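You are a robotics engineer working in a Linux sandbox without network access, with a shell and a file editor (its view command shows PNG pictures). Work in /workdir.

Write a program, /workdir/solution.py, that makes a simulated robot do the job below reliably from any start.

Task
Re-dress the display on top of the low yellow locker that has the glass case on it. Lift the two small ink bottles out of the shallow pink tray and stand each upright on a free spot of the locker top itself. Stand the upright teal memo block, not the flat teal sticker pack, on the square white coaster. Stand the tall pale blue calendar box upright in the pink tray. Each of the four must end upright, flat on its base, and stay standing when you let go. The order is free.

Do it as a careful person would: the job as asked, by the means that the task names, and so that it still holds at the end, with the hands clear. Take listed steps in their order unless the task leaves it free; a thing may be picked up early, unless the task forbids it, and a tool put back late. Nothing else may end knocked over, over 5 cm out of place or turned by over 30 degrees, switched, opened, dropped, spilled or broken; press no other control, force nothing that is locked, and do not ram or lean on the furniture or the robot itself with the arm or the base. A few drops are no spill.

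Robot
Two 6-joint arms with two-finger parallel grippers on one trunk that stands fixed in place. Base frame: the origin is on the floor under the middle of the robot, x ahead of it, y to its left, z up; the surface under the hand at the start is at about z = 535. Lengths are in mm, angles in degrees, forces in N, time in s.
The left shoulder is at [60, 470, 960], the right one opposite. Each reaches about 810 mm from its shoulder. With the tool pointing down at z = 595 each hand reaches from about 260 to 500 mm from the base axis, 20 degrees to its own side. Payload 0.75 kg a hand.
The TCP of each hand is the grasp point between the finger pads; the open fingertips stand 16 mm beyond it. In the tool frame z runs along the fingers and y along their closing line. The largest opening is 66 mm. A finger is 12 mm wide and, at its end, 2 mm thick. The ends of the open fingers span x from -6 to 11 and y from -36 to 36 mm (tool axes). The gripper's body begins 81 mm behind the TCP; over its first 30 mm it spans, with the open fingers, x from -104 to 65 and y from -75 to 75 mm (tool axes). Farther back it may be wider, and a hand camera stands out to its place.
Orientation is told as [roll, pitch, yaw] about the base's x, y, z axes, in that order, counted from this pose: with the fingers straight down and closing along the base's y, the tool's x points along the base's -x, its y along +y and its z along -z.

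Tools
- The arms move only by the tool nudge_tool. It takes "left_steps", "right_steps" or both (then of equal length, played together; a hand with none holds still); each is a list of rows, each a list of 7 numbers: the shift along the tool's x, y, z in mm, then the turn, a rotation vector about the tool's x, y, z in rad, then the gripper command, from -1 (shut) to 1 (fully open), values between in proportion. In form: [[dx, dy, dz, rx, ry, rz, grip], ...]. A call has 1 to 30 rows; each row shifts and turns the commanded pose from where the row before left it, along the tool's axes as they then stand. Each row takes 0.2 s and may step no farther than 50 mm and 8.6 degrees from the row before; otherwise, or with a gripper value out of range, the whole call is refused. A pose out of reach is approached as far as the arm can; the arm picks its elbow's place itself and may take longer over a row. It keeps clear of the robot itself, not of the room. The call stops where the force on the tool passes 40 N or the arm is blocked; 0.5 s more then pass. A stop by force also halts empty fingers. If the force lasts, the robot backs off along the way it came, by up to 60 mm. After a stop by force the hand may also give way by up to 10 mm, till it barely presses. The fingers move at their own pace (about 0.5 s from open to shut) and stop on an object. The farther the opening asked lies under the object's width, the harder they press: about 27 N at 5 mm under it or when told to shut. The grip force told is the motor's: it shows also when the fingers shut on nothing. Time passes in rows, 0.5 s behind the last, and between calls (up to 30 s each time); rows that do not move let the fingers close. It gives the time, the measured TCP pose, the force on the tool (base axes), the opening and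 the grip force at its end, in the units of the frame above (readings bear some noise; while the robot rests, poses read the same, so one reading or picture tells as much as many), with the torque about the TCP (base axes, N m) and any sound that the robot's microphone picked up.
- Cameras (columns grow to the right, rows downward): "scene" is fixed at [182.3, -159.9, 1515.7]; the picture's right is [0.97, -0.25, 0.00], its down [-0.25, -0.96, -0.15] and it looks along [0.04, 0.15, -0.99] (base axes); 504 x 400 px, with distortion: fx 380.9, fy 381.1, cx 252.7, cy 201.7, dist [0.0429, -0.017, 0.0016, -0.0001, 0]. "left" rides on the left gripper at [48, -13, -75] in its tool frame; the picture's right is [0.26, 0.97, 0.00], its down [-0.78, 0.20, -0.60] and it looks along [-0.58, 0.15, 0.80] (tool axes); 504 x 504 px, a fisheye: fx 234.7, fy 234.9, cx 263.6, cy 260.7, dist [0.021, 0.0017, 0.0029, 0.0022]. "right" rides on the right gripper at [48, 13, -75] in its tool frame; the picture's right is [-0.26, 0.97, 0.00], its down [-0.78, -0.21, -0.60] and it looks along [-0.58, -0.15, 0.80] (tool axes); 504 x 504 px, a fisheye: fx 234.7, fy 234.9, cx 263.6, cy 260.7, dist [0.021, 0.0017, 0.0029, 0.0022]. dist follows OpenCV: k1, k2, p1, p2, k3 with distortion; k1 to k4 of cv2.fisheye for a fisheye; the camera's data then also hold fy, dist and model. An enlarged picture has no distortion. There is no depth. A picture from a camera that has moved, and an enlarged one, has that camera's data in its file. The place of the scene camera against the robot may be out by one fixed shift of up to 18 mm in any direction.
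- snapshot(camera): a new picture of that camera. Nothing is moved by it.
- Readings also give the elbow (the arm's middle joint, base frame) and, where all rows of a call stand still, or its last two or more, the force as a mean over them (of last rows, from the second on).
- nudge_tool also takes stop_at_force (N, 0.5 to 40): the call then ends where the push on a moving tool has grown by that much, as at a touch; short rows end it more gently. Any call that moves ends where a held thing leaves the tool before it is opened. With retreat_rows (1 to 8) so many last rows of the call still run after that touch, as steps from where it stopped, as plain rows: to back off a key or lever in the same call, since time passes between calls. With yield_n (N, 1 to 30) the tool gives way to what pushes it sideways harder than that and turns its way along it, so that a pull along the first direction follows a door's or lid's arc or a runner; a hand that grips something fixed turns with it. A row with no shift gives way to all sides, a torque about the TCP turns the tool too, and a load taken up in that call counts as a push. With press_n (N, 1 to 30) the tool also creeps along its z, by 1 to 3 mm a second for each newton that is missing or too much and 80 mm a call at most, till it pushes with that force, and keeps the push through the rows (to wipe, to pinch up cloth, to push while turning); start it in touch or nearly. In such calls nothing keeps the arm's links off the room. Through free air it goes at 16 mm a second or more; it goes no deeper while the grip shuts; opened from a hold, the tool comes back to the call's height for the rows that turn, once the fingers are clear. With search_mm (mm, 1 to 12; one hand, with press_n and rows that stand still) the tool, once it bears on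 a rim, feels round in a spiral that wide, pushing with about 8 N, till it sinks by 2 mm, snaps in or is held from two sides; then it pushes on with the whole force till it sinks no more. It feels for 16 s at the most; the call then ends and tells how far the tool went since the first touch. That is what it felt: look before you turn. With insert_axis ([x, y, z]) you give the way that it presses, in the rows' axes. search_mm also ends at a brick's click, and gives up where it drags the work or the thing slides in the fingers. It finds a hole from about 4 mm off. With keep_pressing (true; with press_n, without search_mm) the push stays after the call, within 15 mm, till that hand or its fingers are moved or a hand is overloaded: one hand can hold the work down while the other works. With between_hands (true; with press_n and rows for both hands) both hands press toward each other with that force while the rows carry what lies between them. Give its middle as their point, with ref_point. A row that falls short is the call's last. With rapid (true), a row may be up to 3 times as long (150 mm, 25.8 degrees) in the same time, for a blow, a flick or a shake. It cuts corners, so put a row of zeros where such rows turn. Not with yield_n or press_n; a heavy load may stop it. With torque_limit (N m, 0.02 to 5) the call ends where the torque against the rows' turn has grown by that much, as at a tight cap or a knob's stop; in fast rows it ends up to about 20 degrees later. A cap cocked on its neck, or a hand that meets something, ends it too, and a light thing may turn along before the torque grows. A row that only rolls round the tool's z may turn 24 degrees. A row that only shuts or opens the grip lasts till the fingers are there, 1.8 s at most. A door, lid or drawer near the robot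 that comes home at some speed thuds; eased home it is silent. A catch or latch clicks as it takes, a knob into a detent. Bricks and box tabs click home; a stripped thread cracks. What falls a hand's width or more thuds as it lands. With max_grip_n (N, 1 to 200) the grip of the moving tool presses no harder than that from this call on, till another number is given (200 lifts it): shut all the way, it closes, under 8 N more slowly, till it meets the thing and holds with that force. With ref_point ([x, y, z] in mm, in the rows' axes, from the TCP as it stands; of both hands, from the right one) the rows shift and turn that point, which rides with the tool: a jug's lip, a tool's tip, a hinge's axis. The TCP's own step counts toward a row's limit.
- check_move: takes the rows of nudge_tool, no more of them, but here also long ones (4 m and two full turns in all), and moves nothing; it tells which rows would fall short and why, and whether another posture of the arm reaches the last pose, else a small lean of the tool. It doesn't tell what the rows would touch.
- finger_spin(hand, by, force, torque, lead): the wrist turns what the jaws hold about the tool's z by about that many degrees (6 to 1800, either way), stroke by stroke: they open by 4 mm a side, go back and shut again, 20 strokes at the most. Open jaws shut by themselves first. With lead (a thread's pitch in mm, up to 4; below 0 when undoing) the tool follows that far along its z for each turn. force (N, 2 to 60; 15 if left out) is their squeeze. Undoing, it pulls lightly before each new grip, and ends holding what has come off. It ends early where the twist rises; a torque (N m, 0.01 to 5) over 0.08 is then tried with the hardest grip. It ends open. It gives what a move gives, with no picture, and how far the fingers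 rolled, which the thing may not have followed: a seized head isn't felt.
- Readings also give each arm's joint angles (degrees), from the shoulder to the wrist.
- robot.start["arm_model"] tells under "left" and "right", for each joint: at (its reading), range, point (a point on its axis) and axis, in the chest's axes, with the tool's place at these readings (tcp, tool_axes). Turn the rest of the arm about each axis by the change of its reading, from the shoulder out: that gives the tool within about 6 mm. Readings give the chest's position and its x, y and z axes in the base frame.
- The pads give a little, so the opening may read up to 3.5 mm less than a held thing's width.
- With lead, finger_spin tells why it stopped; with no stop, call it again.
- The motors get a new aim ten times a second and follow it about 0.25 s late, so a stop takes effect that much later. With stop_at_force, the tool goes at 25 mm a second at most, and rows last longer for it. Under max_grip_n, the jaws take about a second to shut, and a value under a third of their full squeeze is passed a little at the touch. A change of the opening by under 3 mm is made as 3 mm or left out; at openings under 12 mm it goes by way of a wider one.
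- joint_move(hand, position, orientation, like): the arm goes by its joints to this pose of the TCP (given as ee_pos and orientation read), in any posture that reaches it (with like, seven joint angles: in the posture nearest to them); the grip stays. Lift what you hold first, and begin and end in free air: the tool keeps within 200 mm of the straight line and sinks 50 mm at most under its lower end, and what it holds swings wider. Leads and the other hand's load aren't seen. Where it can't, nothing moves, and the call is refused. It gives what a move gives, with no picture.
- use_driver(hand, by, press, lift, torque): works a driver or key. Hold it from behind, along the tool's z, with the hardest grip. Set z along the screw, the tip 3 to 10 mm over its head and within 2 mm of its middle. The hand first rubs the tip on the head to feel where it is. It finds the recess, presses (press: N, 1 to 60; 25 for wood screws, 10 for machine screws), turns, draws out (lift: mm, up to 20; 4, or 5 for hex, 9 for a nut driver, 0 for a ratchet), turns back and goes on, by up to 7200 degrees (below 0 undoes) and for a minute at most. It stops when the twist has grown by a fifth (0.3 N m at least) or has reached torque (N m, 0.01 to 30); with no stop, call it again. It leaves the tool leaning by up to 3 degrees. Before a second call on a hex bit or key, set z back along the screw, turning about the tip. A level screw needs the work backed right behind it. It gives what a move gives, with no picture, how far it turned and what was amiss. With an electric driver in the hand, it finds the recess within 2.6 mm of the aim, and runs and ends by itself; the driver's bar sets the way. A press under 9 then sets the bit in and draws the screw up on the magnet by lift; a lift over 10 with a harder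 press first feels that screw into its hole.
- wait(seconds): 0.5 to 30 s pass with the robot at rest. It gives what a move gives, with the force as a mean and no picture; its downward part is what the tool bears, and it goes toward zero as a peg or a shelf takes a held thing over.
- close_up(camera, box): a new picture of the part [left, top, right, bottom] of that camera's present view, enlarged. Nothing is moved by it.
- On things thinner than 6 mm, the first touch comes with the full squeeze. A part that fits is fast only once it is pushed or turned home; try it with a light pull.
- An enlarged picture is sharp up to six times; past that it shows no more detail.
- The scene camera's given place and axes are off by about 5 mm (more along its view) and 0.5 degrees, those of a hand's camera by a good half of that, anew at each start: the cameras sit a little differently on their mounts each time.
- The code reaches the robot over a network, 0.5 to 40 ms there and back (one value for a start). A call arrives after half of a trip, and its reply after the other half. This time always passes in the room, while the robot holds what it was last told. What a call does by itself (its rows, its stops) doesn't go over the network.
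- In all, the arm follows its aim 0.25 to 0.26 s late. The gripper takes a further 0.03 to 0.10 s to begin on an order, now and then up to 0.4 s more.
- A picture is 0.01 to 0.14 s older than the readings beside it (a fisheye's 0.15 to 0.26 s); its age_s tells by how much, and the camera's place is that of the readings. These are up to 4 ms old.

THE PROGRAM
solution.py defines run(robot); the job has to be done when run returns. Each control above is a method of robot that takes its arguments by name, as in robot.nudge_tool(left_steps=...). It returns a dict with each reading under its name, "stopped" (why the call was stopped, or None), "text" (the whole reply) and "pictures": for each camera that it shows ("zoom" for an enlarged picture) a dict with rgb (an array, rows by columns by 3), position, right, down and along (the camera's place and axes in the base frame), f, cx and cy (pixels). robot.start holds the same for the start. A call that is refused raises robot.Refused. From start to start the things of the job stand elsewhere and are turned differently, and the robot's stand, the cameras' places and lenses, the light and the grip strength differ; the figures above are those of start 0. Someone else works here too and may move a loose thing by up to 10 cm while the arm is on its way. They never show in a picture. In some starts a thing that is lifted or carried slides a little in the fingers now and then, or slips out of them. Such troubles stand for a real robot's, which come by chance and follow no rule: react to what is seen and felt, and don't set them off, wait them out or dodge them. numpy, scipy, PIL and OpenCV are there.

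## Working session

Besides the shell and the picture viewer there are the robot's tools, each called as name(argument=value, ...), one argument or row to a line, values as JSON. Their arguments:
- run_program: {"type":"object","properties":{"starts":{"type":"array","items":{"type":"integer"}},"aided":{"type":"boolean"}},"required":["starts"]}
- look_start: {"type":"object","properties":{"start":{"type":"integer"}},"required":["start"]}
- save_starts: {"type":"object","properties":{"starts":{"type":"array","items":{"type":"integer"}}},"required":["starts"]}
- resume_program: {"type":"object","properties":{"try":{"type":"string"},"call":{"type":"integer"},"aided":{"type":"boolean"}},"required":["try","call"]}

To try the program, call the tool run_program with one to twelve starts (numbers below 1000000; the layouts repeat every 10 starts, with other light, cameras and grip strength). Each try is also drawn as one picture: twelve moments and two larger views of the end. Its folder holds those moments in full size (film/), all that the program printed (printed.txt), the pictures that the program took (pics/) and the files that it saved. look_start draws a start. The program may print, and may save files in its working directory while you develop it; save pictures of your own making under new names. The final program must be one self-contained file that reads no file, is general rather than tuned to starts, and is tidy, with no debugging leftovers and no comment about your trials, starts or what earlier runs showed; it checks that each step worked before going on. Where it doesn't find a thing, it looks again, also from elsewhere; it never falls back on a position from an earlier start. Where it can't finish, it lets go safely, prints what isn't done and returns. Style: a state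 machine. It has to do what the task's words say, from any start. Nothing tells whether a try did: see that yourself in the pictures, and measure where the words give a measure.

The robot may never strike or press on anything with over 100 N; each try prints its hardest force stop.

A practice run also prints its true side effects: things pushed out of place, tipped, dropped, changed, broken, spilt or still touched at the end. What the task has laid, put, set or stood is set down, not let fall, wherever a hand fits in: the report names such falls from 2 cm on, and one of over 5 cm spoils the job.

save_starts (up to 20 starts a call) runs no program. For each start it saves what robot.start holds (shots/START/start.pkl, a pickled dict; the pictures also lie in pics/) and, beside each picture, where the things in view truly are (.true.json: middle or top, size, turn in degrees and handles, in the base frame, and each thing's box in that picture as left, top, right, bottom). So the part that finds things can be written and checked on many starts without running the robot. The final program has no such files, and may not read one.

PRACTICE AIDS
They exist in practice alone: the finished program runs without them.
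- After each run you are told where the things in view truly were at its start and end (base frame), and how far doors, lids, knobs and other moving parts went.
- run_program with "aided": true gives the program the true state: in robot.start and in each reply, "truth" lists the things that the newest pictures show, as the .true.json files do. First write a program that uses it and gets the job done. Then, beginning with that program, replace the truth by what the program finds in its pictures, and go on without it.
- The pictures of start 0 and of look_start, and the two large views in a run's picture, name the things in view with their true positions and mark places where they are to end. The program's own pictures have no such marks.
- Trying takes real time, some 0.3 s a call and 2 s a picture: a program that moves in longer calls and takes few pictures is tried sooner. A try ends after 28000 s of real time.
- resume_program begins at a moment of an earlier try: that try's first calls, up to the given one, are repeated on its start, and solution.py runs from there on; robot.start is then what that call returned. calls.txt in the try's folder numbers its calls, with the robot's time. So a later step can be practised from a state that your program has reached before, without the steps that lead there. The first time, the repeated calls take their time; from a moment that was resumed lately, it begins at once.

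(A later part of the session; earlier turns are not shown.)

run_program(
  starts=[3,5,9,28,10,11,12,13,15,16,17,18],
  aided=true,
)

```text
start 3: the program ran to its end; ended at 302 s after 184 calls; force stops 0; side effects: none; picture: runs/011_start3/film.png
truly, at the start (base frame, mm): ink bottle middle [293.0, -82.0, 567.0], turned 95.0 degrees; near locker top top [420.0, -140.0, 535.0], turned -90.0 degrees; ink bottle middle [363.0, -76.0, 567.0], turned 95.0 degrees; memo block middle [556.0, 268.0, 585.0], turned -60.0 degrees; coaster middle [398.0, 67.0, 537.0], turned -93.0 degrees; boxed desk calendar middle [421.0, -223.0, 590.0], turned -171.0 degrees; nib drying tray middle [328.0, -79.0, 542.0], turned -175.0 degrees; wooden bookmark middle [520.0, 85.0, 640.0], turned -90.0 degrees; wooden bookmark middle [523.0, 85.0, 640.0], turned -90.0 degrees; wooden bookmark middle [526.0, 85.0, 640.0], turned -90.0 degrees; display glass middle [510.0, 85.0, 600.0], turned 0.0 degrees; candy pouch middle [655.0, -212.0, 750.0], turned -91.0 degrees; potted plant middle [648.0, -238.0, 1022.0], turned 61.0 degrees; sticker pack middle [433.0, 216.0, 539.0], turned -90.0 degrees; wooden bookmark middle [569.0, -24.0, 633.0], turned -90.0 degrees; wooden bookmark middle [571.0, -24.0, 632.0], turned -90.0 degrees
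truly, at the end (base frame, mm): ink bottle middle [468.0, -315.0, 563.0], turned 65.0 degrees; near locker top top [420.0, -140.0, 535.0], turned -90.0 degrees; ink bottle middle [328.0, -313.0, 563.0], turned 5.0 degrees; memo block middle [397.0, 67.0, 589.0], turned -93.0 degrees; coaster middle [398.0, 67.0, 537.0], turned -93.0 degrees; boxed desk calendar middle [328.0, -77.0, 594.0], turned -175.0 degrees; nib drying tray middle [328.0, -79.0, 542.0], turned -175.0 degrees; guest book middle [390.0, 500.0, 559.0], turned -86.0 degrees; glass display case lid middle [459.0, -580.0, 633.0], turned to -0.0 degrees (shut 0.0, open 100.0); guest book middle [390.0, 500.0, 543.0], turned -90.0 degrees; enamel pin box middle [410.0, -440.0, 554.0], turned -91.0 degrees; enamel pin box middle [440.0, -530.0, 571.0], turned -85.0 degrees; enamel pin box middle [490.0, -440.0, 574.0], turned -88.0 degrees; glass display case middle [460.0, -580.0, 582.0], turned -90.0 degrees; sticker pack middle [461.0, 333.0, 539.0], turned -75.0 degrees; prompt card deck middle [580.0, 475.0, 589.0], turned -90.0 degrees
truly, parts that move: glass display case lid turns from 0 (shut) to 100 (open) degrees: -0 at the start, -0 to -0 on the way, -0 at the end; near locker second door turns from 0 (shut) to 105 (open) degrees: 0 at the start, 0 to 0 on the way, 0 at the end; near locker third door turns from 0 (shut) to 105 (open) degrees: 0 at the start, 0 to 0 on the way, 0 at the end

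start 5: the program ran to its end; ended at 353 s after 212 calls; force stops 0; side effects: none; picture: runs/011_start5/film.png
truly, at the start (base frame, mm): ink bottle middle [309.0, -98.0, 567.0], turned 89.0 degrees; near locker top top [370.0, -140.0, 535.0], turned -90.0 degrees; ink bottle middle [379.0, -98.0, 567.0], turned 89.0 degrees; memo block middle [513.0, 221.0, 585.0], turned -40.0 degrees; coaster middle [282.0, 71.0, 537.0], turned -142.0 degrees; boxed desk calendar middle [360.0, -225.0, 590.0], turned 147.0 degrees; nib drying tray middle [344.0, -98.0, 542.0], turned 179.0 degrees; wooden bookmark middle [470.0, 85.0, 640.0], turned -90.0 degrees; wooden bookmark middle [473.0, 85.0, 640.0], turned -90.0 degrees; wooden bookmark middle [476.0, 85.0, 640.0], turned -90.0 degrees; candy pouch middle [605.0, -212.0, 750.0], turned -91.0 degrees; display glass middle [460.0, 85.0, 600.0], turned 0.0 degrees; candy pouch middle [604.0, -84.0, 750.0], turned -89.0 degrees; wooden bookmark middle [519.0, -24.0, 633.0], turned -90.0 degrees; wooden bookmark middle [521.0, -24.0, 632.0], turned -90.0 degrees; wooden bookmark middle [524.0, -24.0, 633.0], turned -90.0 degrees
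truly, at the end (base frame, mm): ink bottle middle [483.0, -229.0, 563.0], turned 150.0 degrees; near locker top top [370.0, -140.0, 535.0], turned -90.0 degrees; ink bottle middle [463.0, -351.0, 563.0], turned 0.0 degrees; memo block middle [282.0, 69.0, 589.0], turned -51.0 degrees; coaster middle [282.0, 70.0, 537.0], turned -141.0 degrees; boxed desk calendar middle [344.0, -97.0, 594.0], turned 180.0 degrees; nib drying tray middle [344.0, -98.0, 542.0], turned 179.0 degrees; glass display case lid middle [409.0, -580.0, 633.0], turned to -0.0 degrees (shut 0.0, open 100.0); enamel pin box middle [390.0, -530.0, 571.0], turned -85.0 degrees; enamel pin box middle [360.0, -440.0, 554.0], turned -91.0 degrees; guest book middle [340.0, 500.0, 559.0], turned -86.0 degrees; enamel pin box middle [440.0, -440.0, 574.0], turned -88.0 degrees; guest book middle [340.0, 500.0, 543.0], turned -90.0 degrees; glass display case middle [410.0, -580.0, 582.0], turned -90.0 degrees; sticker pack middle [411.0, 333.0, 539.0], turned -75.0 degrees; prompt card deck middle [530.0, 475.0, 589.0], turned -90.0 degrees
truly, parts that move: glass display case lid turns from 0 (shut) to 100 (open) degrees: -0 at the start, -0 to -0 on the way, -0 at the end; near locker third door turns from 0 (shut) to 105 (open) degrees: 0 at the start, 0 to 0 on the way, 0 at the end; near locker second door turns from 0 (shut) to 105 (open) degrees: 0 at the start, 0 to 0 on the way, 0 at the end
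carry: the calendar box is not seen where it should be

start 9: the program ran to its end; ended at 347 s after 225 calls; force stops 0; side effects: none; picture: runs/011_start9/film.png
truly, at the start (base frame, mm): ink bottle middle [319.0, -79.0, 567.0], turned 110.0 degrees; near locker top top [420.0, -140.0, 535.0], turned -90.0 degrees; ink bottle middle [385.0, -55.0, 567.0], turned 110.0 degrees; memo block middle [552.0, 197.0, 585.0], turned 29.0 degrees; coaster middle [361.0, 82.0, 537.0], turned -10.0 degrees; boxed desk calendar middle [530.0, -156.0, 590.0], turned 84.0 degrees; nib drying tray middle [352.0, -67.0, 542.0], turned -160.0 degrees; wooden bookmark middle [520.0, 85.0, 640.0], turned -90.0 degrees; wooden bookmark middle [523.0, 85.0, 640.0], turned -90.0 degrees; wooden bookmark middle [526.0, 85.0, 640.0], turned -90.0 degrees; candy pouch middle [655.0, -212.0, 750.0], turned -91.0 degrees; display glass middle [510.0, 85.0, 600.0], turned 0.0 degrees; candy pouch middle [654.0, -84.0, 750.0], turned -89.0 degrees; wooden bookmark middle [569.0, -24.0, 633.0], turned -90.0 degrees; wooden bookmark middle [571.0, -24.0, 632.0], turned -90.0 degrees; wooden bookmark middle [574.0, -24.0, 633.0], turned -90.0 degrees
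truly, at the end (base frame, mm): ink bottle middle [343.0, -339.0, 563.0], turned -71.0 degrees; near locker top top [420.0, -140.0, 535.0], turned -90.0 degrees; ink bottle middle [390.0, -225.0, 563.0], turned 22.0 degrees; memo block middle [361.0, 80.0, 589.0], turned 34.0 degrees; coaster middle [362.0, 81.0, 537.0], turned -10.0 degrees; boxed desk calendar middle [353.0, -65.0, 594.0], turned 20.0 degrees; nib drying tray middle [352.0, -67.0, 542.0], turned -160.0 degrees; glass display case lid middle [459.0, -580.0, 633.0], turned to -0.0 degrees (shut 0.0, open 100.0); guest book middle [390.0, 500.0, 559.0], turned -86.0 degrees; enamel pin box middle [410.0, -440.0, 554.0], turned -91.0 degrees; enamel pin box middle [440.0, -530.0, 571.0], turned -85.0 degrees; guest book middle [390.0, 500.0, 543.0], turned -90.0 degrees; enamel pin box middle [490.0, -440.0, 574.0], turned -88.0 degrees; glass display case middle [460.0, -580.0, 582.0], turned -90.0 degrees; sticker pack middle [461.0, 333.0, 539.0], turned -75.0 degrees; enamel pin box middle [420.0, -630.0, 546.0], turned -96.0 degrees
truly, parts that move: glass display case lid turns from 0 (shut) to 100 (open) degrees: -0 at the start, -0 to -0 on the way, -0 at the end; near locker second door turns from 0 (shut) to 105 (open) degrees: 0 at the start, 0 to 0 on the way, 0 at the end; near locker third door turns from 0 (shut) to 105 (open) degrees: 0 at the start, 0 to 0 on the way, 0 at the end; near locker third latch turns from 90 (shut) to 0 (open) degrees: 0 at the start, 0 to 0 on the way, 0 at the end
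lift: the black-capped bottle is not seen where it should be

start 28: the program ran to its end; ended at 221 s after 132 calls; force stops 0; side effects: none; picture: runs/011_start28/film.png
truly, at the start (base frame, mm): ink bottle middle [324.0, -121.0, 567.0], turned -15.0 degrees; near locker top top [370.0, -190.0, 535.0], turned -90.0 degrees; ink bottle middle [306.0, -189.0, 567.0], turned -15.0 degrees; memo block middle [525.0, 169.0, 585.0], turned -150.0 degrees; coaster middle [276.0, 33.0, 537.0], turned -150.0 degrees; boxed desk calendar middle [474.0, -329.0, 590.0], turned 38.0 degrees; nib drying tray middle [315.0, -155.0, 542.0], turned 75.0 degrees; wooden bookmark middle [470.0, 35.0, 640.0], turned -90.0 degrees; wooden bookmark middle [473.0, 35.0, 640.0], turned -90.0 degrees; wooden bookmark middle [476.0, 35.0, 640.0], turned -90.0 degrees; display glass middle [460.0, 35.0, 600.0], turned 0.0 degrees; candy pouch middle [605.0, -262.0, 750.0], turned -91.0 degrees; wooden bookmark middle [519.0, -74.0, 633.0], turned -90.0 degrees; wooden bookmark middle [521.0, -74.0, 632.0], turned -90.0 degrees; wooden bookmark middle [524.0, -74.0, 633.0], turned -90.0 degrees; sticker pack middle [383.0, 166.0, 539.0], turned -90.0 degrees
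truly, at the end (base frame, mm): ink bottle middle [432.0, -238.0, 563.0], turned -75.0 degrees; near locker top top [370.0, -190.0, 535.0], turned -90.0 degrees; ink bottle middle [303.0, -321.0, 563.0], turned -45.0 degrees; memo block middle [525.0, 169.0, 585.0], turned -150.0 degrees; coaster middle [276.0, 33.0, 537.0], turned -150.0 degrees; boxed desk calendar middle [316.0, -153.0, 594.0], turned -105.0 degrees; nib drying tray middle [315.0, -155.0, 542.0], turned 75.0 degrees; guest book middle [340.0, 450.0, 559.0], turned -86.0 degrees; enamel pin box middle [360.0, -490.0, 554.0], turned -91.0 degrees; guest book middle [340.0, 450.0, 543.0], turned -90.0 degrees; glass display case lid middle [409.0, -630.0, 633.0], turned to -0.0 degrees (shut 0.0, open 100.0); enamel pin box middle [440.0, -490.0, 574.0], turned -88.0 degrees; enamel pin box middle [390.0, -580.0, 571.0], turned -85.0 degrees; prompt card deck middle [530.0, 425.0, 589.0], turned -90.0 degrees; prompt card deck middle [530.0, 515.0, 589.0], turned -90.0 degrees; sticker pack middle [411.0, 283.0, 539.0], turned -75.0 degrees
truly, parts that move: glass display case lid turns from 0 (shut) to 100 (open) degrees: -0 at the start, -0 to -0 on the way, -0 at the end; near locker third door turns from 0 (shut) to 105 (open) degrees: 0 at the start, 0 to 0 on the way, 0 at the end; near locker second door turns from 0 (shut) to 105 (open) degrees: 0 at the start, 0 to 0 on the way, 0 at the end
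No safe grasp for the memo block as it stands.
No safe grasp for the memo block as it stands.
No safe grasp for the memo block as it stands.
No safe grasp for the memo block as it stands.
Not done: the memo block does not stand on the coaster.

start 10: the program ran to its end; ended at 325 s after 175 calls; force stops 0; side effects: memo tipped; ink tipped; memo was dropped, not set down; picture: runs/011_start10/film.png
truly, at the start (base frame, mm): ink bottle middle [375.0, -190.0, 567.0], turned -166.0 degrees; near locker top top [370.0, -190.0, 535.0], turned -90.0 degrees; ink bottle middle [357.0, -122.0, 567.0], turned -166.0 degrees; memo block middle [470.0, 173.0, 585.0], turned 67.0 degrees; coaster middle [270.0, 66.0, 537.0], turned -160.0 degrees; boxed desk calendar middle [297.0, -354.0, 590.0], turned 4.0 degrees; nib drying tray middle [366.0, -156.0, 542.0], turned -76.0 degrees; wooden bookmark middle [470.0, 35.0, 640.0], turned -90.0 degrees; wooden bookmark middle [473.0, 35.0, 640.0], turned -90.0 degrees; wooden bookmark middle [476.0, 35.0, 640.0], turned -90.0 degrees; display glass middle [460.0, 35.0, 600.0], turned 0.0 degrees; candy pouch middle [605.0, -262.0, 750.0], turned -91.0 degrees; sticker pack middle [383.0, 166.0, 539.0], turned -90.0 degrees; candy pouch middle [604.0, -134.0, 750.0], turned -89.0 degrees; wooden bookmark middle [519.0, -74.0, 633.0], turned -90.0 degrees; wooden bookmark middle [521.0, -74.0, 632.0], turned -90.0 degrees
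truly, at the end (base frame, mm): ink bottle middle [281.0, -49.0, 563.0], turned -169.0 degrees; near locker top top [370.0, -190.0, 535.0], turned -90.0 degrees; ink bottle middle [448.0, -284.0, 552.0], turned -166.0 degrees; memo block middle [497.0, 126.0, 550.0], turned 63.0 degrees; coaster middle [270.0, 66.0, 537.0], turned -160.0 degrees; boxed desk calendar middle [366.0, -154.0, 594.0], turned 105.0 degrees; nib drying tray middle [366.0, -156.0, 542.0], turned -76.0 degrees; guest book middle [340.0, 450.0, 559.0], turned -86.0 degrees; glass display case lid middle [409.0, -630.0, 633.0], turned to -0.0 degrees (shut 0.0, open 100.0); guest book middle [340.0, 450.0, 543.0], turned -90.0 degrees; enamel pin box middle [360.0, -490.0, 554.0], turned -91.0 degrees; enamel pin box middle [440.0, -490.0, 574.0], turned -88.0 degrees; enamel pin box middle [390.0, -580.0, 571.0], turned -85.0 degrees; prompt card deck middle [530.0, 425.0, 589.0], turned -90.0 degrees; prompt card deck middle [530.0, 515.0, 589.0], turned -90.0 degrees; glass display case middle [410.0, -630.0, 582.0], turned -90.0 degrees
truly, parts that move: glass display case lid turns from 0 (shut) to 100 (open) degrees: -0 at the start, -0 to -0 on the way, -0 at the end; near locker second door turns from 0 (shut) to 105 (open) degrees: 0 at the start, 0 to 0 on the way, 0 at the end; near locker third door turns from 0 (shut) to 105 (open) degrees: 0 at the start, 0 to 0 on the way, 0 at the end
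carry: the right arm stopped: stopped in row 8 (right hand): the held thing left the tool; the commanded pose is now the measured one
set_down: the black-capped bottle slid in the fingers
lift: the memo block slid in the fingers
carry: the left arm stopped: stopped in row 5 (left hand): the held thing left the tool; the commanded pose is now the measured one
No safe grasp for the memo block as it stands.
No safe grasp for the memo block as it stands.
No safe grasp for the memo block as it stands.
No safe grasp for the memo block as it stands.
Not done: the memo block does not stand on the coaster.

start 11: the program ran to its end; ended at 320 s after 199 calls; force stops 0; side effects: none; picture: runs/011_start11/film.png
truly, at the start (base frame, mm): ink bottle middle [381.0, -101.0, 567.0], turned -131.0 degrees; near locker top top [420.0, -140.0, 535.0], turned -90.0 degrees; ink bottle middle [329.0, -55.0, 567.0], turned -131.0 degrees; memo block middle [538.0, 235.0, 585.0], turned 161.0 degrees; coaster middle [315.0, 111.0, 537.0], turned 70.0 degrees; boxed desk calendar middle [477.0, -250.0, 590.0], turned 158.0 degrees; nib drying tray middle [355.0, -78.0, 542.0], turned -41.0 degrees; candy pouch middle [655.0, -212.0, 750.0], turned -91.0 degrees; candy pouch middle [654.0, -84.0, 750.0], turned -89.0 degrees; candy pouch middle [721.0, -217.0, 750.0], turned -91.0 degrees; wooden bookmark middle [520.0, 85.0, 640.0], turned -90.0 degrees; wooden bookmark middle [523.0, 85.0, 640.0], turned -90.0 degrees; wooden bookmark middle [526.0, 85.0, 640.0], turned -90.0 degrees; wooden bookmark middle [569.0, -24.0, 633.0], turned -90.0 degrees; wooden bookmark middle [571.0, -24.0, 632.0], turned -90.0 degrees; wooden bookmark middle [574.0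, -24.0, 633.0], turned -90.0 degrees
truly, at the end (base frame, mm): ink bottle middle [344.0, -336.0, 563.0], turned 79.0 degrees; near locker top top [420.0, -140.0, 535.0], turned -90.0 degrees; ink bottle middle [342.0, -224.0, 563.0], turned 139.0 degrees; memo block middle [318.0, 111.0, 589.0], turned 70.0 degrees; coaster middle [315.0, 111.0, 537.0], turned 70.0 degrees; boxed desk calendar middle [356.0, -75.0, 594.0], turned 139.0 degrees; nib drying tray middle [355.0, -78.0, 542.0], turned -41.0 degrees; glass display case lid middle [459.0, -580.0, 633.0], turned to -0.0 degrees (shut 0.0, open 100.0); guest book middle [390.0, 500.0, 559.0], turned -86.0 degrees; enamel pin box middle [410.0, -440.0, 554.0], turned -91.0 degrees; enamel pin box middle [440.0, -530.0, 571.0], turned -85.0 degrees; guest book middle [390.0, 500.0, 543.0], turned -90.0 degrees; enamel pin box middle [490.0, -440.0, 574.0], turned -88.0 degrees; glass display case middle [460.0, -580.0, 582.0], turned -90.0 degrees; sticker pack middle [461.0, 333.0, 539.0], turned -75.0 degrees; enamel pin box middle [420.0, -630.0, 546.0], turned -96.0 degrees
truly, parts that move: glass display case lid turns from 0 (shut) to 100 (open) degrees: -0 at the start, -0 to -0 on the way, -0 at the end; near locker second door turns from 0 (shut) to 105 (open) degrees: 0 at the start, 0 to 0 on the way, 0 at the end; near locker third door turns from 0 (shut) to 105 (open) degrees: 0 at the start, 0 to 0 on the way, 0 at the end; near locker third latch turns from 90 (shut) to 0 (open) degrees: 0 at the start, 0 to 0 on the way, 0 at the end

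start 12: the program ran to its end; ended at 283 s after 171 calls; force stops 0; side effects: none; picture: runs/011_start12/film.png
truly, at the start (base frame, mm): ink bottle middle [312.0, -107.0, 567.0], turned 162.0 degrees; near locker top top [420.0, -140.0, 535.0], turned -90.0 degrees; ink bottle middle [334.0, -41.0, 567.0], turned 162.0 degrees; memo block middle [564.0, 337.0, 585.0], turned 5.0 degrees; coaster middle [351.0, 83.0, 537.0], turned -100.0 degrees; boxed desk calendar middle [365.0, -242.0, 590.0], turned 119.0 degrees; nib drying tray middle [323.0, -74.0, 542.0], turned -108.0 degrees; candy pouch middle [655.0, -212.0, 750.0], turned -91.0 degrees; wooden bookmark middle [520.0, 85.0, 640.0], turned -90.0 degrees; wooden bookmark middle [523.0, 85.0, 640.0], turned -90.0 degrees; wooden bookmark middle [526.0, 85.0, 640.0], turned -90.0 degrees; potted plant middle [723.0, 242.0, 767.0], turned 85.0 degrees; candy pouch middle [654.0, -84.0, 750.0], turned -89.0 degrees; display glass middle [510.0, 85.0, 600.0], turned 0.0 degrees; sticker pack middle [433.0, 216.0, 539.0], turned -90.0 degrees; candy pouch middle [721.0, -217.0, 750.0], turned -91.0 degrees
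truly, at the end (base frame, mm): ink bottle middle [456.0, -168.0, 563.0], turned -169.0 degrees; near locker top top [420.0, -140.0, 535.0], turned -90.0 degrees; ink bottle middle [502.0, -264.0, 563.0], turned 133.0 degrees; memo block middle [353.0, 82.0, 589.0], turned -10.0 degrees; coaster middle [352.0, 82.0, 537.0], turned -100.0 degrees; boxed desk calendar middle [324.0, -70.0, 594.0], turned 73.0 degrees; nib drying tray middle [323.0, -74.0, 542.0], turned -108.0 degrees; glass display case lid middle [459.0, -580.0, 633.0], turned to -0.0 degrees (shut 0.0, open 100.0); enamel pin box middle [410.0, -440.0, 554.0], turned -91.0 degrees; enamel pin box middle [440.0, -530.0, 571.0], turned -85.0 degrees; guest book middle [390.0, 500.0, 559.0], turned -86.0 degrees; enamel pin box middle [490.0, -440.0, 574.0], turned -88.0 degrees; guest book middle [390.0, 500.0, 543.0], turned -90.0 degrees; glass display case middle [460.0, -580.0, 582.0], turned -90.0 degrees; sticker pack middle [461.0, 333.0, 539.0], turned -75.0 degrees; enamel pin box middle [420.0, -630.0, 546.0], turned -96.0 degrees
truly, parts that move: glass display case lid turns from 0 (shut) to 100 (open) degrees: -0 at the start, -0 to -0 on the way, -0 at the end; near locker second door turns from 0 (shut) to 105 (open) degrees: 0 at the start, 0 to 0 on the way, 0 at the end; near locker third door turns from 0 (shut) to 105 (open) degrees: 0 at the start, 0 to 0 on the way, 0 at the end

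start 13: the program ran to its end; ended at 308 s after 186 calls; force stops 0; side effects: none; picture: runs/011_start13/film.png
truly, at the start (base frame, mm): ink bottle middle [293.0, -82.0, 567.0], turned 95.0 degrees; near locker top top [420.0, -140.0, 535.0], turned -90.0 degrees; ink bottle middle [363.0, -76.0, 567.0], turned 95.0 degrees; memo block middle [556.0, 268.0, 585.0], turned -60.0 degrees; coaster middle [398.0, 67.0, 537.0], turned -93.0 degrees; boxed desk calendar middle [421.0, -223.0, 590.0], turned -171.0 degrees; nib drying tray middle [328.0, -79.0, 542.0], turned -175.0 degrees; wooden bookmark middle [520.0, 85.0, 640.0], turned -90.0 degrees; wooden bookmark middle [523.0, 85.0, 640.0], turned -90.0 degrees; wooden bookmark middle [526.0, 85.0, 640.0], turned -90.0 degrees; display glass middle [510.0, 85.0, 600.0], turned 0.0 degrees; sticker pack middle [433.0, 216.0, 539.0], turned -90.0 degrees; wooden bookmark middle [569.0, -24.0, 633.0], turned -90.0 degrees; wooden bookmark middle [571.0, -24.0, 632.0], turned -90.0 degrees; wooden bookmark middle [574.0, -24.0, 633.0], turned -90.0 degrees; candy pouch middle [655.0, -212.0, 750.0], turned -91.0 degrees
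truly, at the end (base frame, mm): ink bottle middle [468.0, -326.0, 563.0], turned 95.0 degrees; near locker top top [420.0, -140.0, 535.0], turned -90.0 degrees; ink bottle middle [341.0, -328.0, 563.0], turned 5.0 degrees; memo block middle [402.0, 66.0, 589.0], turned -90.0 degrees; coaster middle [398.0, 66.0, 537.0], turned -93.0 degrees; boxed desk calendar middle [328.0, -77.0, 594.0], turned -176.0 degrees; nib drying tray middle [328.0, -79.0, 542.0], turned -175.0 degrees; glass display case lid middle [459.0, -580.0, 633.0], turned to -0.0 degrees (shut 0.0, open 100.0); guest book middle [390.0, 500.0, 559.0], turned -86.0 degrees; enamel pin box middle [410.0, -440.0, 554.0], turned -91.0 degrees; guest book middle [390.0, 500.0, 543.0], turned -90.0 degrees; enamel pin box middle [440.0, -530.0, 571.0], turned -85.0 degrees; enamel pin box middle [490.0, -440.0, 574.0], turned -88.0 degrees; glass display case middle [460.0, -580.0, 582.0], turned -90.0 degrees; sticker pack middle [461.0, 333.0, 539.0], turned -75.0 degrees; prompt card deck middle [580.0, 475.0, 589.0], turned -90.0 degrees
truly, parts that move: glass display case lid turns from 0 (shut) to 100 (open) degrees: -0 at the start, -0 to -0 on the way, -0 at the end; near locker second door turns from 0 (shut) to 105 (open) degrees: 0 at the start, 0 to 0 on the way, 0 at the end; near locker third door turns from 0 (shut) to 105 (open) degrees: 0 at the start, 0 to 0 on the way, 0 at the end
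approach: there is no clear way for the right hand

start 15: the program ran to its end; ended at 341 s after 197 calls; force stops 0; side effects: none; picture: runs/011_start15/film.png
truly, at the start (base frame, mm): ink bottle middle [309.0, -98.0, 567.0], turned 89.0 degrees; near locker top top [370.0, -140.0, 535.0], turned -90.0 degrees; ink bottle middle [379.0, -98.0, 567.0], turned 89.0 degrees; memo block middle [513.0, 221.0, 585.0], turned -40.0 degrees; coaster middle [282.0, 71.0, 537.0], turned -142.0 degrees; boxed desk calendar middle [360.0, -225.0, 590.0], turned 147.0 degrees; nib drying tray middle [344.0, -98.0, 542.0], turned 179.0 degrees; wooden bookmark middle [470.0, 85.0, 640.0], turned -90.0 degrees; wooden bookmark middle [473.0, 85.0, 640.0], turned -90.0 degrees; wooden bookmark middle [476.0, 85.0, 640.0], turned -90.0 degrees; display glass middle [460.0, 85.0, 600.0], turned 0.0 degrees; candy pouch middle [605.0, -212.0, 750.0], turned -91.0 degrees; wooden bookmark middle [519.0, -24.0, 633.0], turned -90.0 degrees; wooden bookmark middle [521.0, -24.0, 632.0], turned -90.0 degrees; wooden bookmark middle [524.0, -24.0, 633.0], turned -90.0 degrees; candy pouch middle [604.0, -84.0, 750.0], turned -89.0 degrees
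truly, at the end (base frame, mm): ink bottle middle [437.0, -195.0, 563.0], turned 88.0 degrees; near locker top top [370.0, -140.0, 535.0], turned -90.0 degrees; ink bottle middle [473.0, -341.0, 563.0], turned 1.0 degrees; memo block middle [281.0, 71.0, 589.0], turned -51.0 degrees; coaster middle [283.0, 70.0, 537.0], turned -142.0 degrees; boxed desk calendar middle [343.0, -97.0, 594.0], turned 179.0 degrees; nib drying tray middle [344.0, -98.0, 542.0], turned 179.0 degrees; glass display case lid middle [409.0, -580.0, 633.0], turned to -0.0 degrees (shut 0.0, open 100.0); guest book middle [340.0, 500.0, 559.0], turned -86.0 degrees; enamel pin box middle [390.0, -530.0, 571.0], turned -85.0 degrees; enamel pin box middle [360.0, -440.0, 554.0], turned -91.0 degrees; enamel pin box middle [440.0, -440.0, 574.0], turned -88.0 degrees; guest book middle [340.0, 500.0, 543.0], turned -90.0 degrees; glass display case middle [410.0, -580.0, 582.0], turned -90.0 degrees; sticker pack middle [411.0, 333.0, 539.0], turned -75.0 degrees; prompt card deck middle [530.0, 475.0, 589.0], turned -90.0 degrees
truly, parts that move: glass display case lid turns from 0 (shut) to 100 (open) degrees: -0 at the start, -0 to -0 on the way, -0 at the end; near locker second door turns from 0 (shut) to 105 (open) degrees: 0 at the start, 0 to 0 on the way, 0 at the end
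carry: the black-capped bottle is not seen where it should be

start 16: the program ran to its end; ended at 345 s after 203 calls; force stops 0; side effects: none; picture: runs/011_start16/film.png
truly, at the start (base frame, mm): ink bottle middle [297.0, -181.0, 567.0], turned 140.0 degrees; near locker top top [370.0, -190.0, 535.0], turned -90.0 degrees; ink bottle middle [341.0, -127.0, 567.0], turned 140.0 degrees; memo block middle [500.0, 175.0, 585.0], turned 142.0 degrees; coaster middle [262.0, 108.0, 537.0], turned -139.0 degrees; boxed desk calendar middle [383.0, -326.0, 590.0], turned -164.0 degrees; nib drying tray middle [319.0, -154.0, 542.0], turned -130.0 degrees; wooden bookmark middle [470.0, 35.0, 640.0], turned -90.0 degrees; wooden bookmark middle [473.0, 35.0, 640.0], turned -90.0 degrees; wooden bookmark middle [476.0, 35.0, 640.0], turned -90.0 degrees; display glass middle [460.0, 35.0, 600.0], turned 0.0 degrees; sticker pack middle [383.0, 166.0, 539.0], turned -90.0 degrees; wooden bookmark middle [519.0, -74.0, 633.0], turned -90.0 degrees; wooden bookmark middle [521.0, -74.0, 632.0], turned -90.0 degrees; wooden bookmark middle [524.0, -74.0, 633.0], turned -90.0 degrees; candy pouch middle [605.0, -262.0, 750.0], turned -91.0 degrees
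truly, at the end (base frame, mm): ink bottle middle [275.0, -25.0, 563.0], turned 81.0 degrees; near locker top top [370.0, -190.0, 535.0], turned -90.0 degrees; ink bottle middle [436.0, -212.0, 563.0], turned 142.0 degrees; memo block middle [265.0, 107.0, 589.0], turned 42.0 degrees; coaster middle [262.0, 108.0, 537.0], turned -139.0 degrees; boxed desk calendar middle [318.0, -154.0, 594.0], turned -130.0 degrees; nib drying tray middle [319.0, -154.0, 542.0], turned -130.0 degrees; guest book middle [340.0, 450.0, 559.0], turned -86.0 degrees; glass display case lid middle [409.0, -630.0, 633.0], turned to -0.0 degrees (shut 0.0, open 100.0); guest book middle [340.0, 450.0, 543.0], turned -90.0 degrees; enamel pin box middle [360.0, -490.0, 554.0], turned -91.0 degrees; enamel pin box middle [440.0, -490.0, 574.0], turned -88.0 degrees; enamel pin box middle [390.0, -580.0, 571.0], turned -85.0 degrees; prompt card deck middle [530.0, 425.0, 589.0], turned -90.0 degrees; prompt card deck middle [530.0, 515.0, 589.0], turned -90.0 degrees; glass display case middle [410.0, -630.0, 582.0], turned -90.0 degrees
truly, parts that move: glass display case lid turns from 0 (shut) to 100 (open) degrees: -0 at the start, -0 to -0 on the way, -0 at the end; near locker second door turns from 0 (shut) to 105 (open) degrees: 0 at the start, 0 to 0 on the way, 0 at the end
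lift: the black-capped bottle is not seen where it should be

start 17: the program ran to its end; ended at 332 s after 185 calls; force stops 0; side effects: none; picture: runs/011_start17/film.png
truly, at the start (base frame, mm): ink bottle middle [493.0, -204.0, 567.0], turned -107.0 degrees; near locker top top [370.0, -190.0, 535.0], turned -90.0 degrees; ink bottle middle [425.0, -184.0, 567.0], turned -107.0 degrees; memo block middle [505.0, 268.0, 585.0], turned -82.0 degrees; coaster middle [262.0, 7.0, 537.0], turned 61.0 degrees; boxed desk calendar middle [314.0, -291.0, 590.0], turned 110.0 degrees; nib drying tray middle [459.0, -194.0, 542.0], turned -17.0 degrees; wooden bookmark middle [470.0, 35.0, 640.0], turned -90.0 degrees; wooden bookmark middle [473.0, 35.0, 640.0], turned -90.0 degrees; wooden bookmark middle [476.0, 35.0, 640.0], turned -90.0 degrees; candy pouch middle [605.0, -262.0, 750.0], turned -91.0 degrees; enamel pin box middle [440.0, -490.0, 574.0], turned -88.0 degrees; display glass middle [460.0, 35.0, 600.0], turned 0.0 degrees; enamel pin box middle [360.0, -490.0, 554.0], turned -91.0 degrees; wooden bookmark middle [519.0, -74.0, 633.0], turned -90.0 degrees; sticker pack middle [383.0, 166.0, 539.0], turned -90.0 degrees
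truly, at the end (base frame, mm): ink bottle middle [454.0, -342.0, 563.0], turned 164.0 degrees; near locker top top [370.0, -190.0, 535.0], turned -90.0 degrees; ink bottle middle [326.0, -119.0, 563.0], turned -117.0 degrees; memo block middle [265.0, 7.0, 589.0], turned -119.0 degrees; coaster middle [262.0, 7.0, 537.0], turned 61.0 degrees; boxed desk calendar middle [462.0, -194.0, 594.0], turned 163.0 degrees; nib drying tray middle [459.0, -194.0, 542.0], turned -17.0 degrees; guest book middle [340.0, 450.0, 559.0], turned -86.0 degrees; enamel pin box middle [360.0, -490.0, 554.0], turned -91.0 degrees; guest book middle [340.0, 450.0, 543.0], turned -90.0 degrees; glass display case lid middle [409.0, -630.0, 633.0], turned to -0.0 degrees (shut 0.0, open 100.0); enamel pin box middle [440.0, -490.0, 574.0], turned -88.0 degrees; enamel pin box middle [390.0, -580.0, 571.0], turned -85.0 degrees; prompt card deck middle [530.0, 425.0, 589.0], turned -90.0 degrees; prompt card deck middle [530.0, 515.0, 589.0], turned -90.0 degrees; sticker pack middle [411.0, 283.0, 539.0], turned -75.0 degrees
truly, parts that move: glass display case lid turns from 0 (shut) to 100 (open) degrees: -0 at the start, -0 to -0 on the way, -0 at the end; near locker second door turns from 0 (shut) to 105 (open) degrees: 0 at the start, 0 to 0 on the way, 0 at the end; near locker third door turns from 0 (shut) to 105 (open) degrees: 0 at the start, 0 to 0 on the way, 0 at the end
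lift: the black-capped bottle slid in the fingers

start 18: the program ran to its end; ended at 304 s after 180 calls; force stops 0; side effects: none; picture: runs/011_start18/film.png
truly, at the start (base frame, mm): ink bottle middle [324.0, -121.0, 567.0], turned -15.0 degrees; near locker top top [370.0, -190.0, 535.0], turned -90.0 degrees; ink bottle middle [306.0, -189.0, 567.0], turned -15.0 degrees; memo block middle [525.0, 169.0, 585.0], turned -150.0 degrees; coaster middle [276.0, 33.0, 537.0], turned -150.0 degrees; boxed desk calendar middle [474.0, -329.0, 590.0], turned 38.0 degrees; nib drying tray middle [315.0, -155.0, 542.0], turned 75.0 degrees; candy pouch middle [605.0, -262.0, 750.0], turned -91.0 degrees; candy pouch middle [671.0, -267.0, 750.0], turned -91.0 degrees; enamel pin box middle [440.0, -490.0, 574.0], turned -88.0 degrees; candy pouch middle [604.0, -134.0, 750.0], turned -89.0 degrees; enamel pin box middle [360.0, -490.0, 554.0], turned -91.0 degrees; wooden bookmark middle [470.0, 35.0, 640.0], turned -90.0 degrees; wooden bookmark middle [473.0, 35.0, 640.0], turned -90.0 degrees; wooden bookmark middle [476.0, 35.0, 640.0], turned -90.0 degrees; wooden bookmark middle [519.0, -74.0, 633.0], turned -90.0 degrees
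truly, at the end (base frame, mm): ink bottle middle [432.0, -221.0, 563.0], turned 16.0 degrees; near locker top top [370.0, -190.0, 535.0], turned -90.0 degrees; ink bottle middle [304.0, -316.0, 563.0], turned -45.0 degrees; memo block middle [276.0, 32.0, 589.0], turned 30.0 degrees; coaster middle [276.0, 33.0, 537.0], turned -150.0 degrees; boxed desk calendar middle [315.0, -155.0, 594.0], turned -105.0 degrees; nib drying tray middle [315.0, -155.0, 542.0], turned 75.0 degrees; guest book middle [340.0, 450.0, 559.0], turned -86.0 degrees; glass display case lid middle [409.0, -630.0, 633.0], turned to -0.0 degrees (shut 0.0, open 100.0); enamel pin box middle [360.0, -490.0, 554.0], turned -91.0 degrees; enamel pin box middle [440.0, -490.0, 574.0], turned -88.0 degrees; guest book middle [340.0, 450.0, 543.0], turned -90.0 degrees; enamel pin box middle [390.0, -580.0, 571.0], turned -85.0 degrees; prompt card deck middle [530.0, 425.0, 589.0], turned -90.0 degrees; prompt card deck middle [530.0, 515.0, 589.0], turned -90.0 degrees; glass display case middle [410.0, -630.0, 582.0], turned -90.0 degrees
truly, parts that move: glass display case lid turns from 0 (shut) to 100 (open) degrees: -0 at the start, -0 to -0 on the way, -0 at the end; near locker third door turns from 0 (shut) to 105 (open) degrees: 0 at the start, 0 to 0 on the way, 0 at the end; near locker second door turns from 0 (shut) to 105 (open) degrees: 0 at the start, 0 to 0 on the way, 0 at the end
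```

```bash
cd /workdir && ls && wc -l src/*.py solution.py && ls runs | tail -20
```

```text
dev
pics
runs
shots
solution.py
src
start0
view
   175 src/a_geometry.py
   107 src/b_things.py
   175 src/c_view.py
   165 src/d_arm.py
   355 src/e_world.py
   204 src/f_plan.py
   333 src/g_job.py
  1562 solution.py
  3076 total
010_start0
010_start14
010_start2
010_start3
010_start5
010_start6
010_start7
010_start9
011_start10
011_start11
011_start12
011_start13
011_start15
011_start16
011_start17
011_start18
011_start28
011_start3
011_start5
011_start9
```

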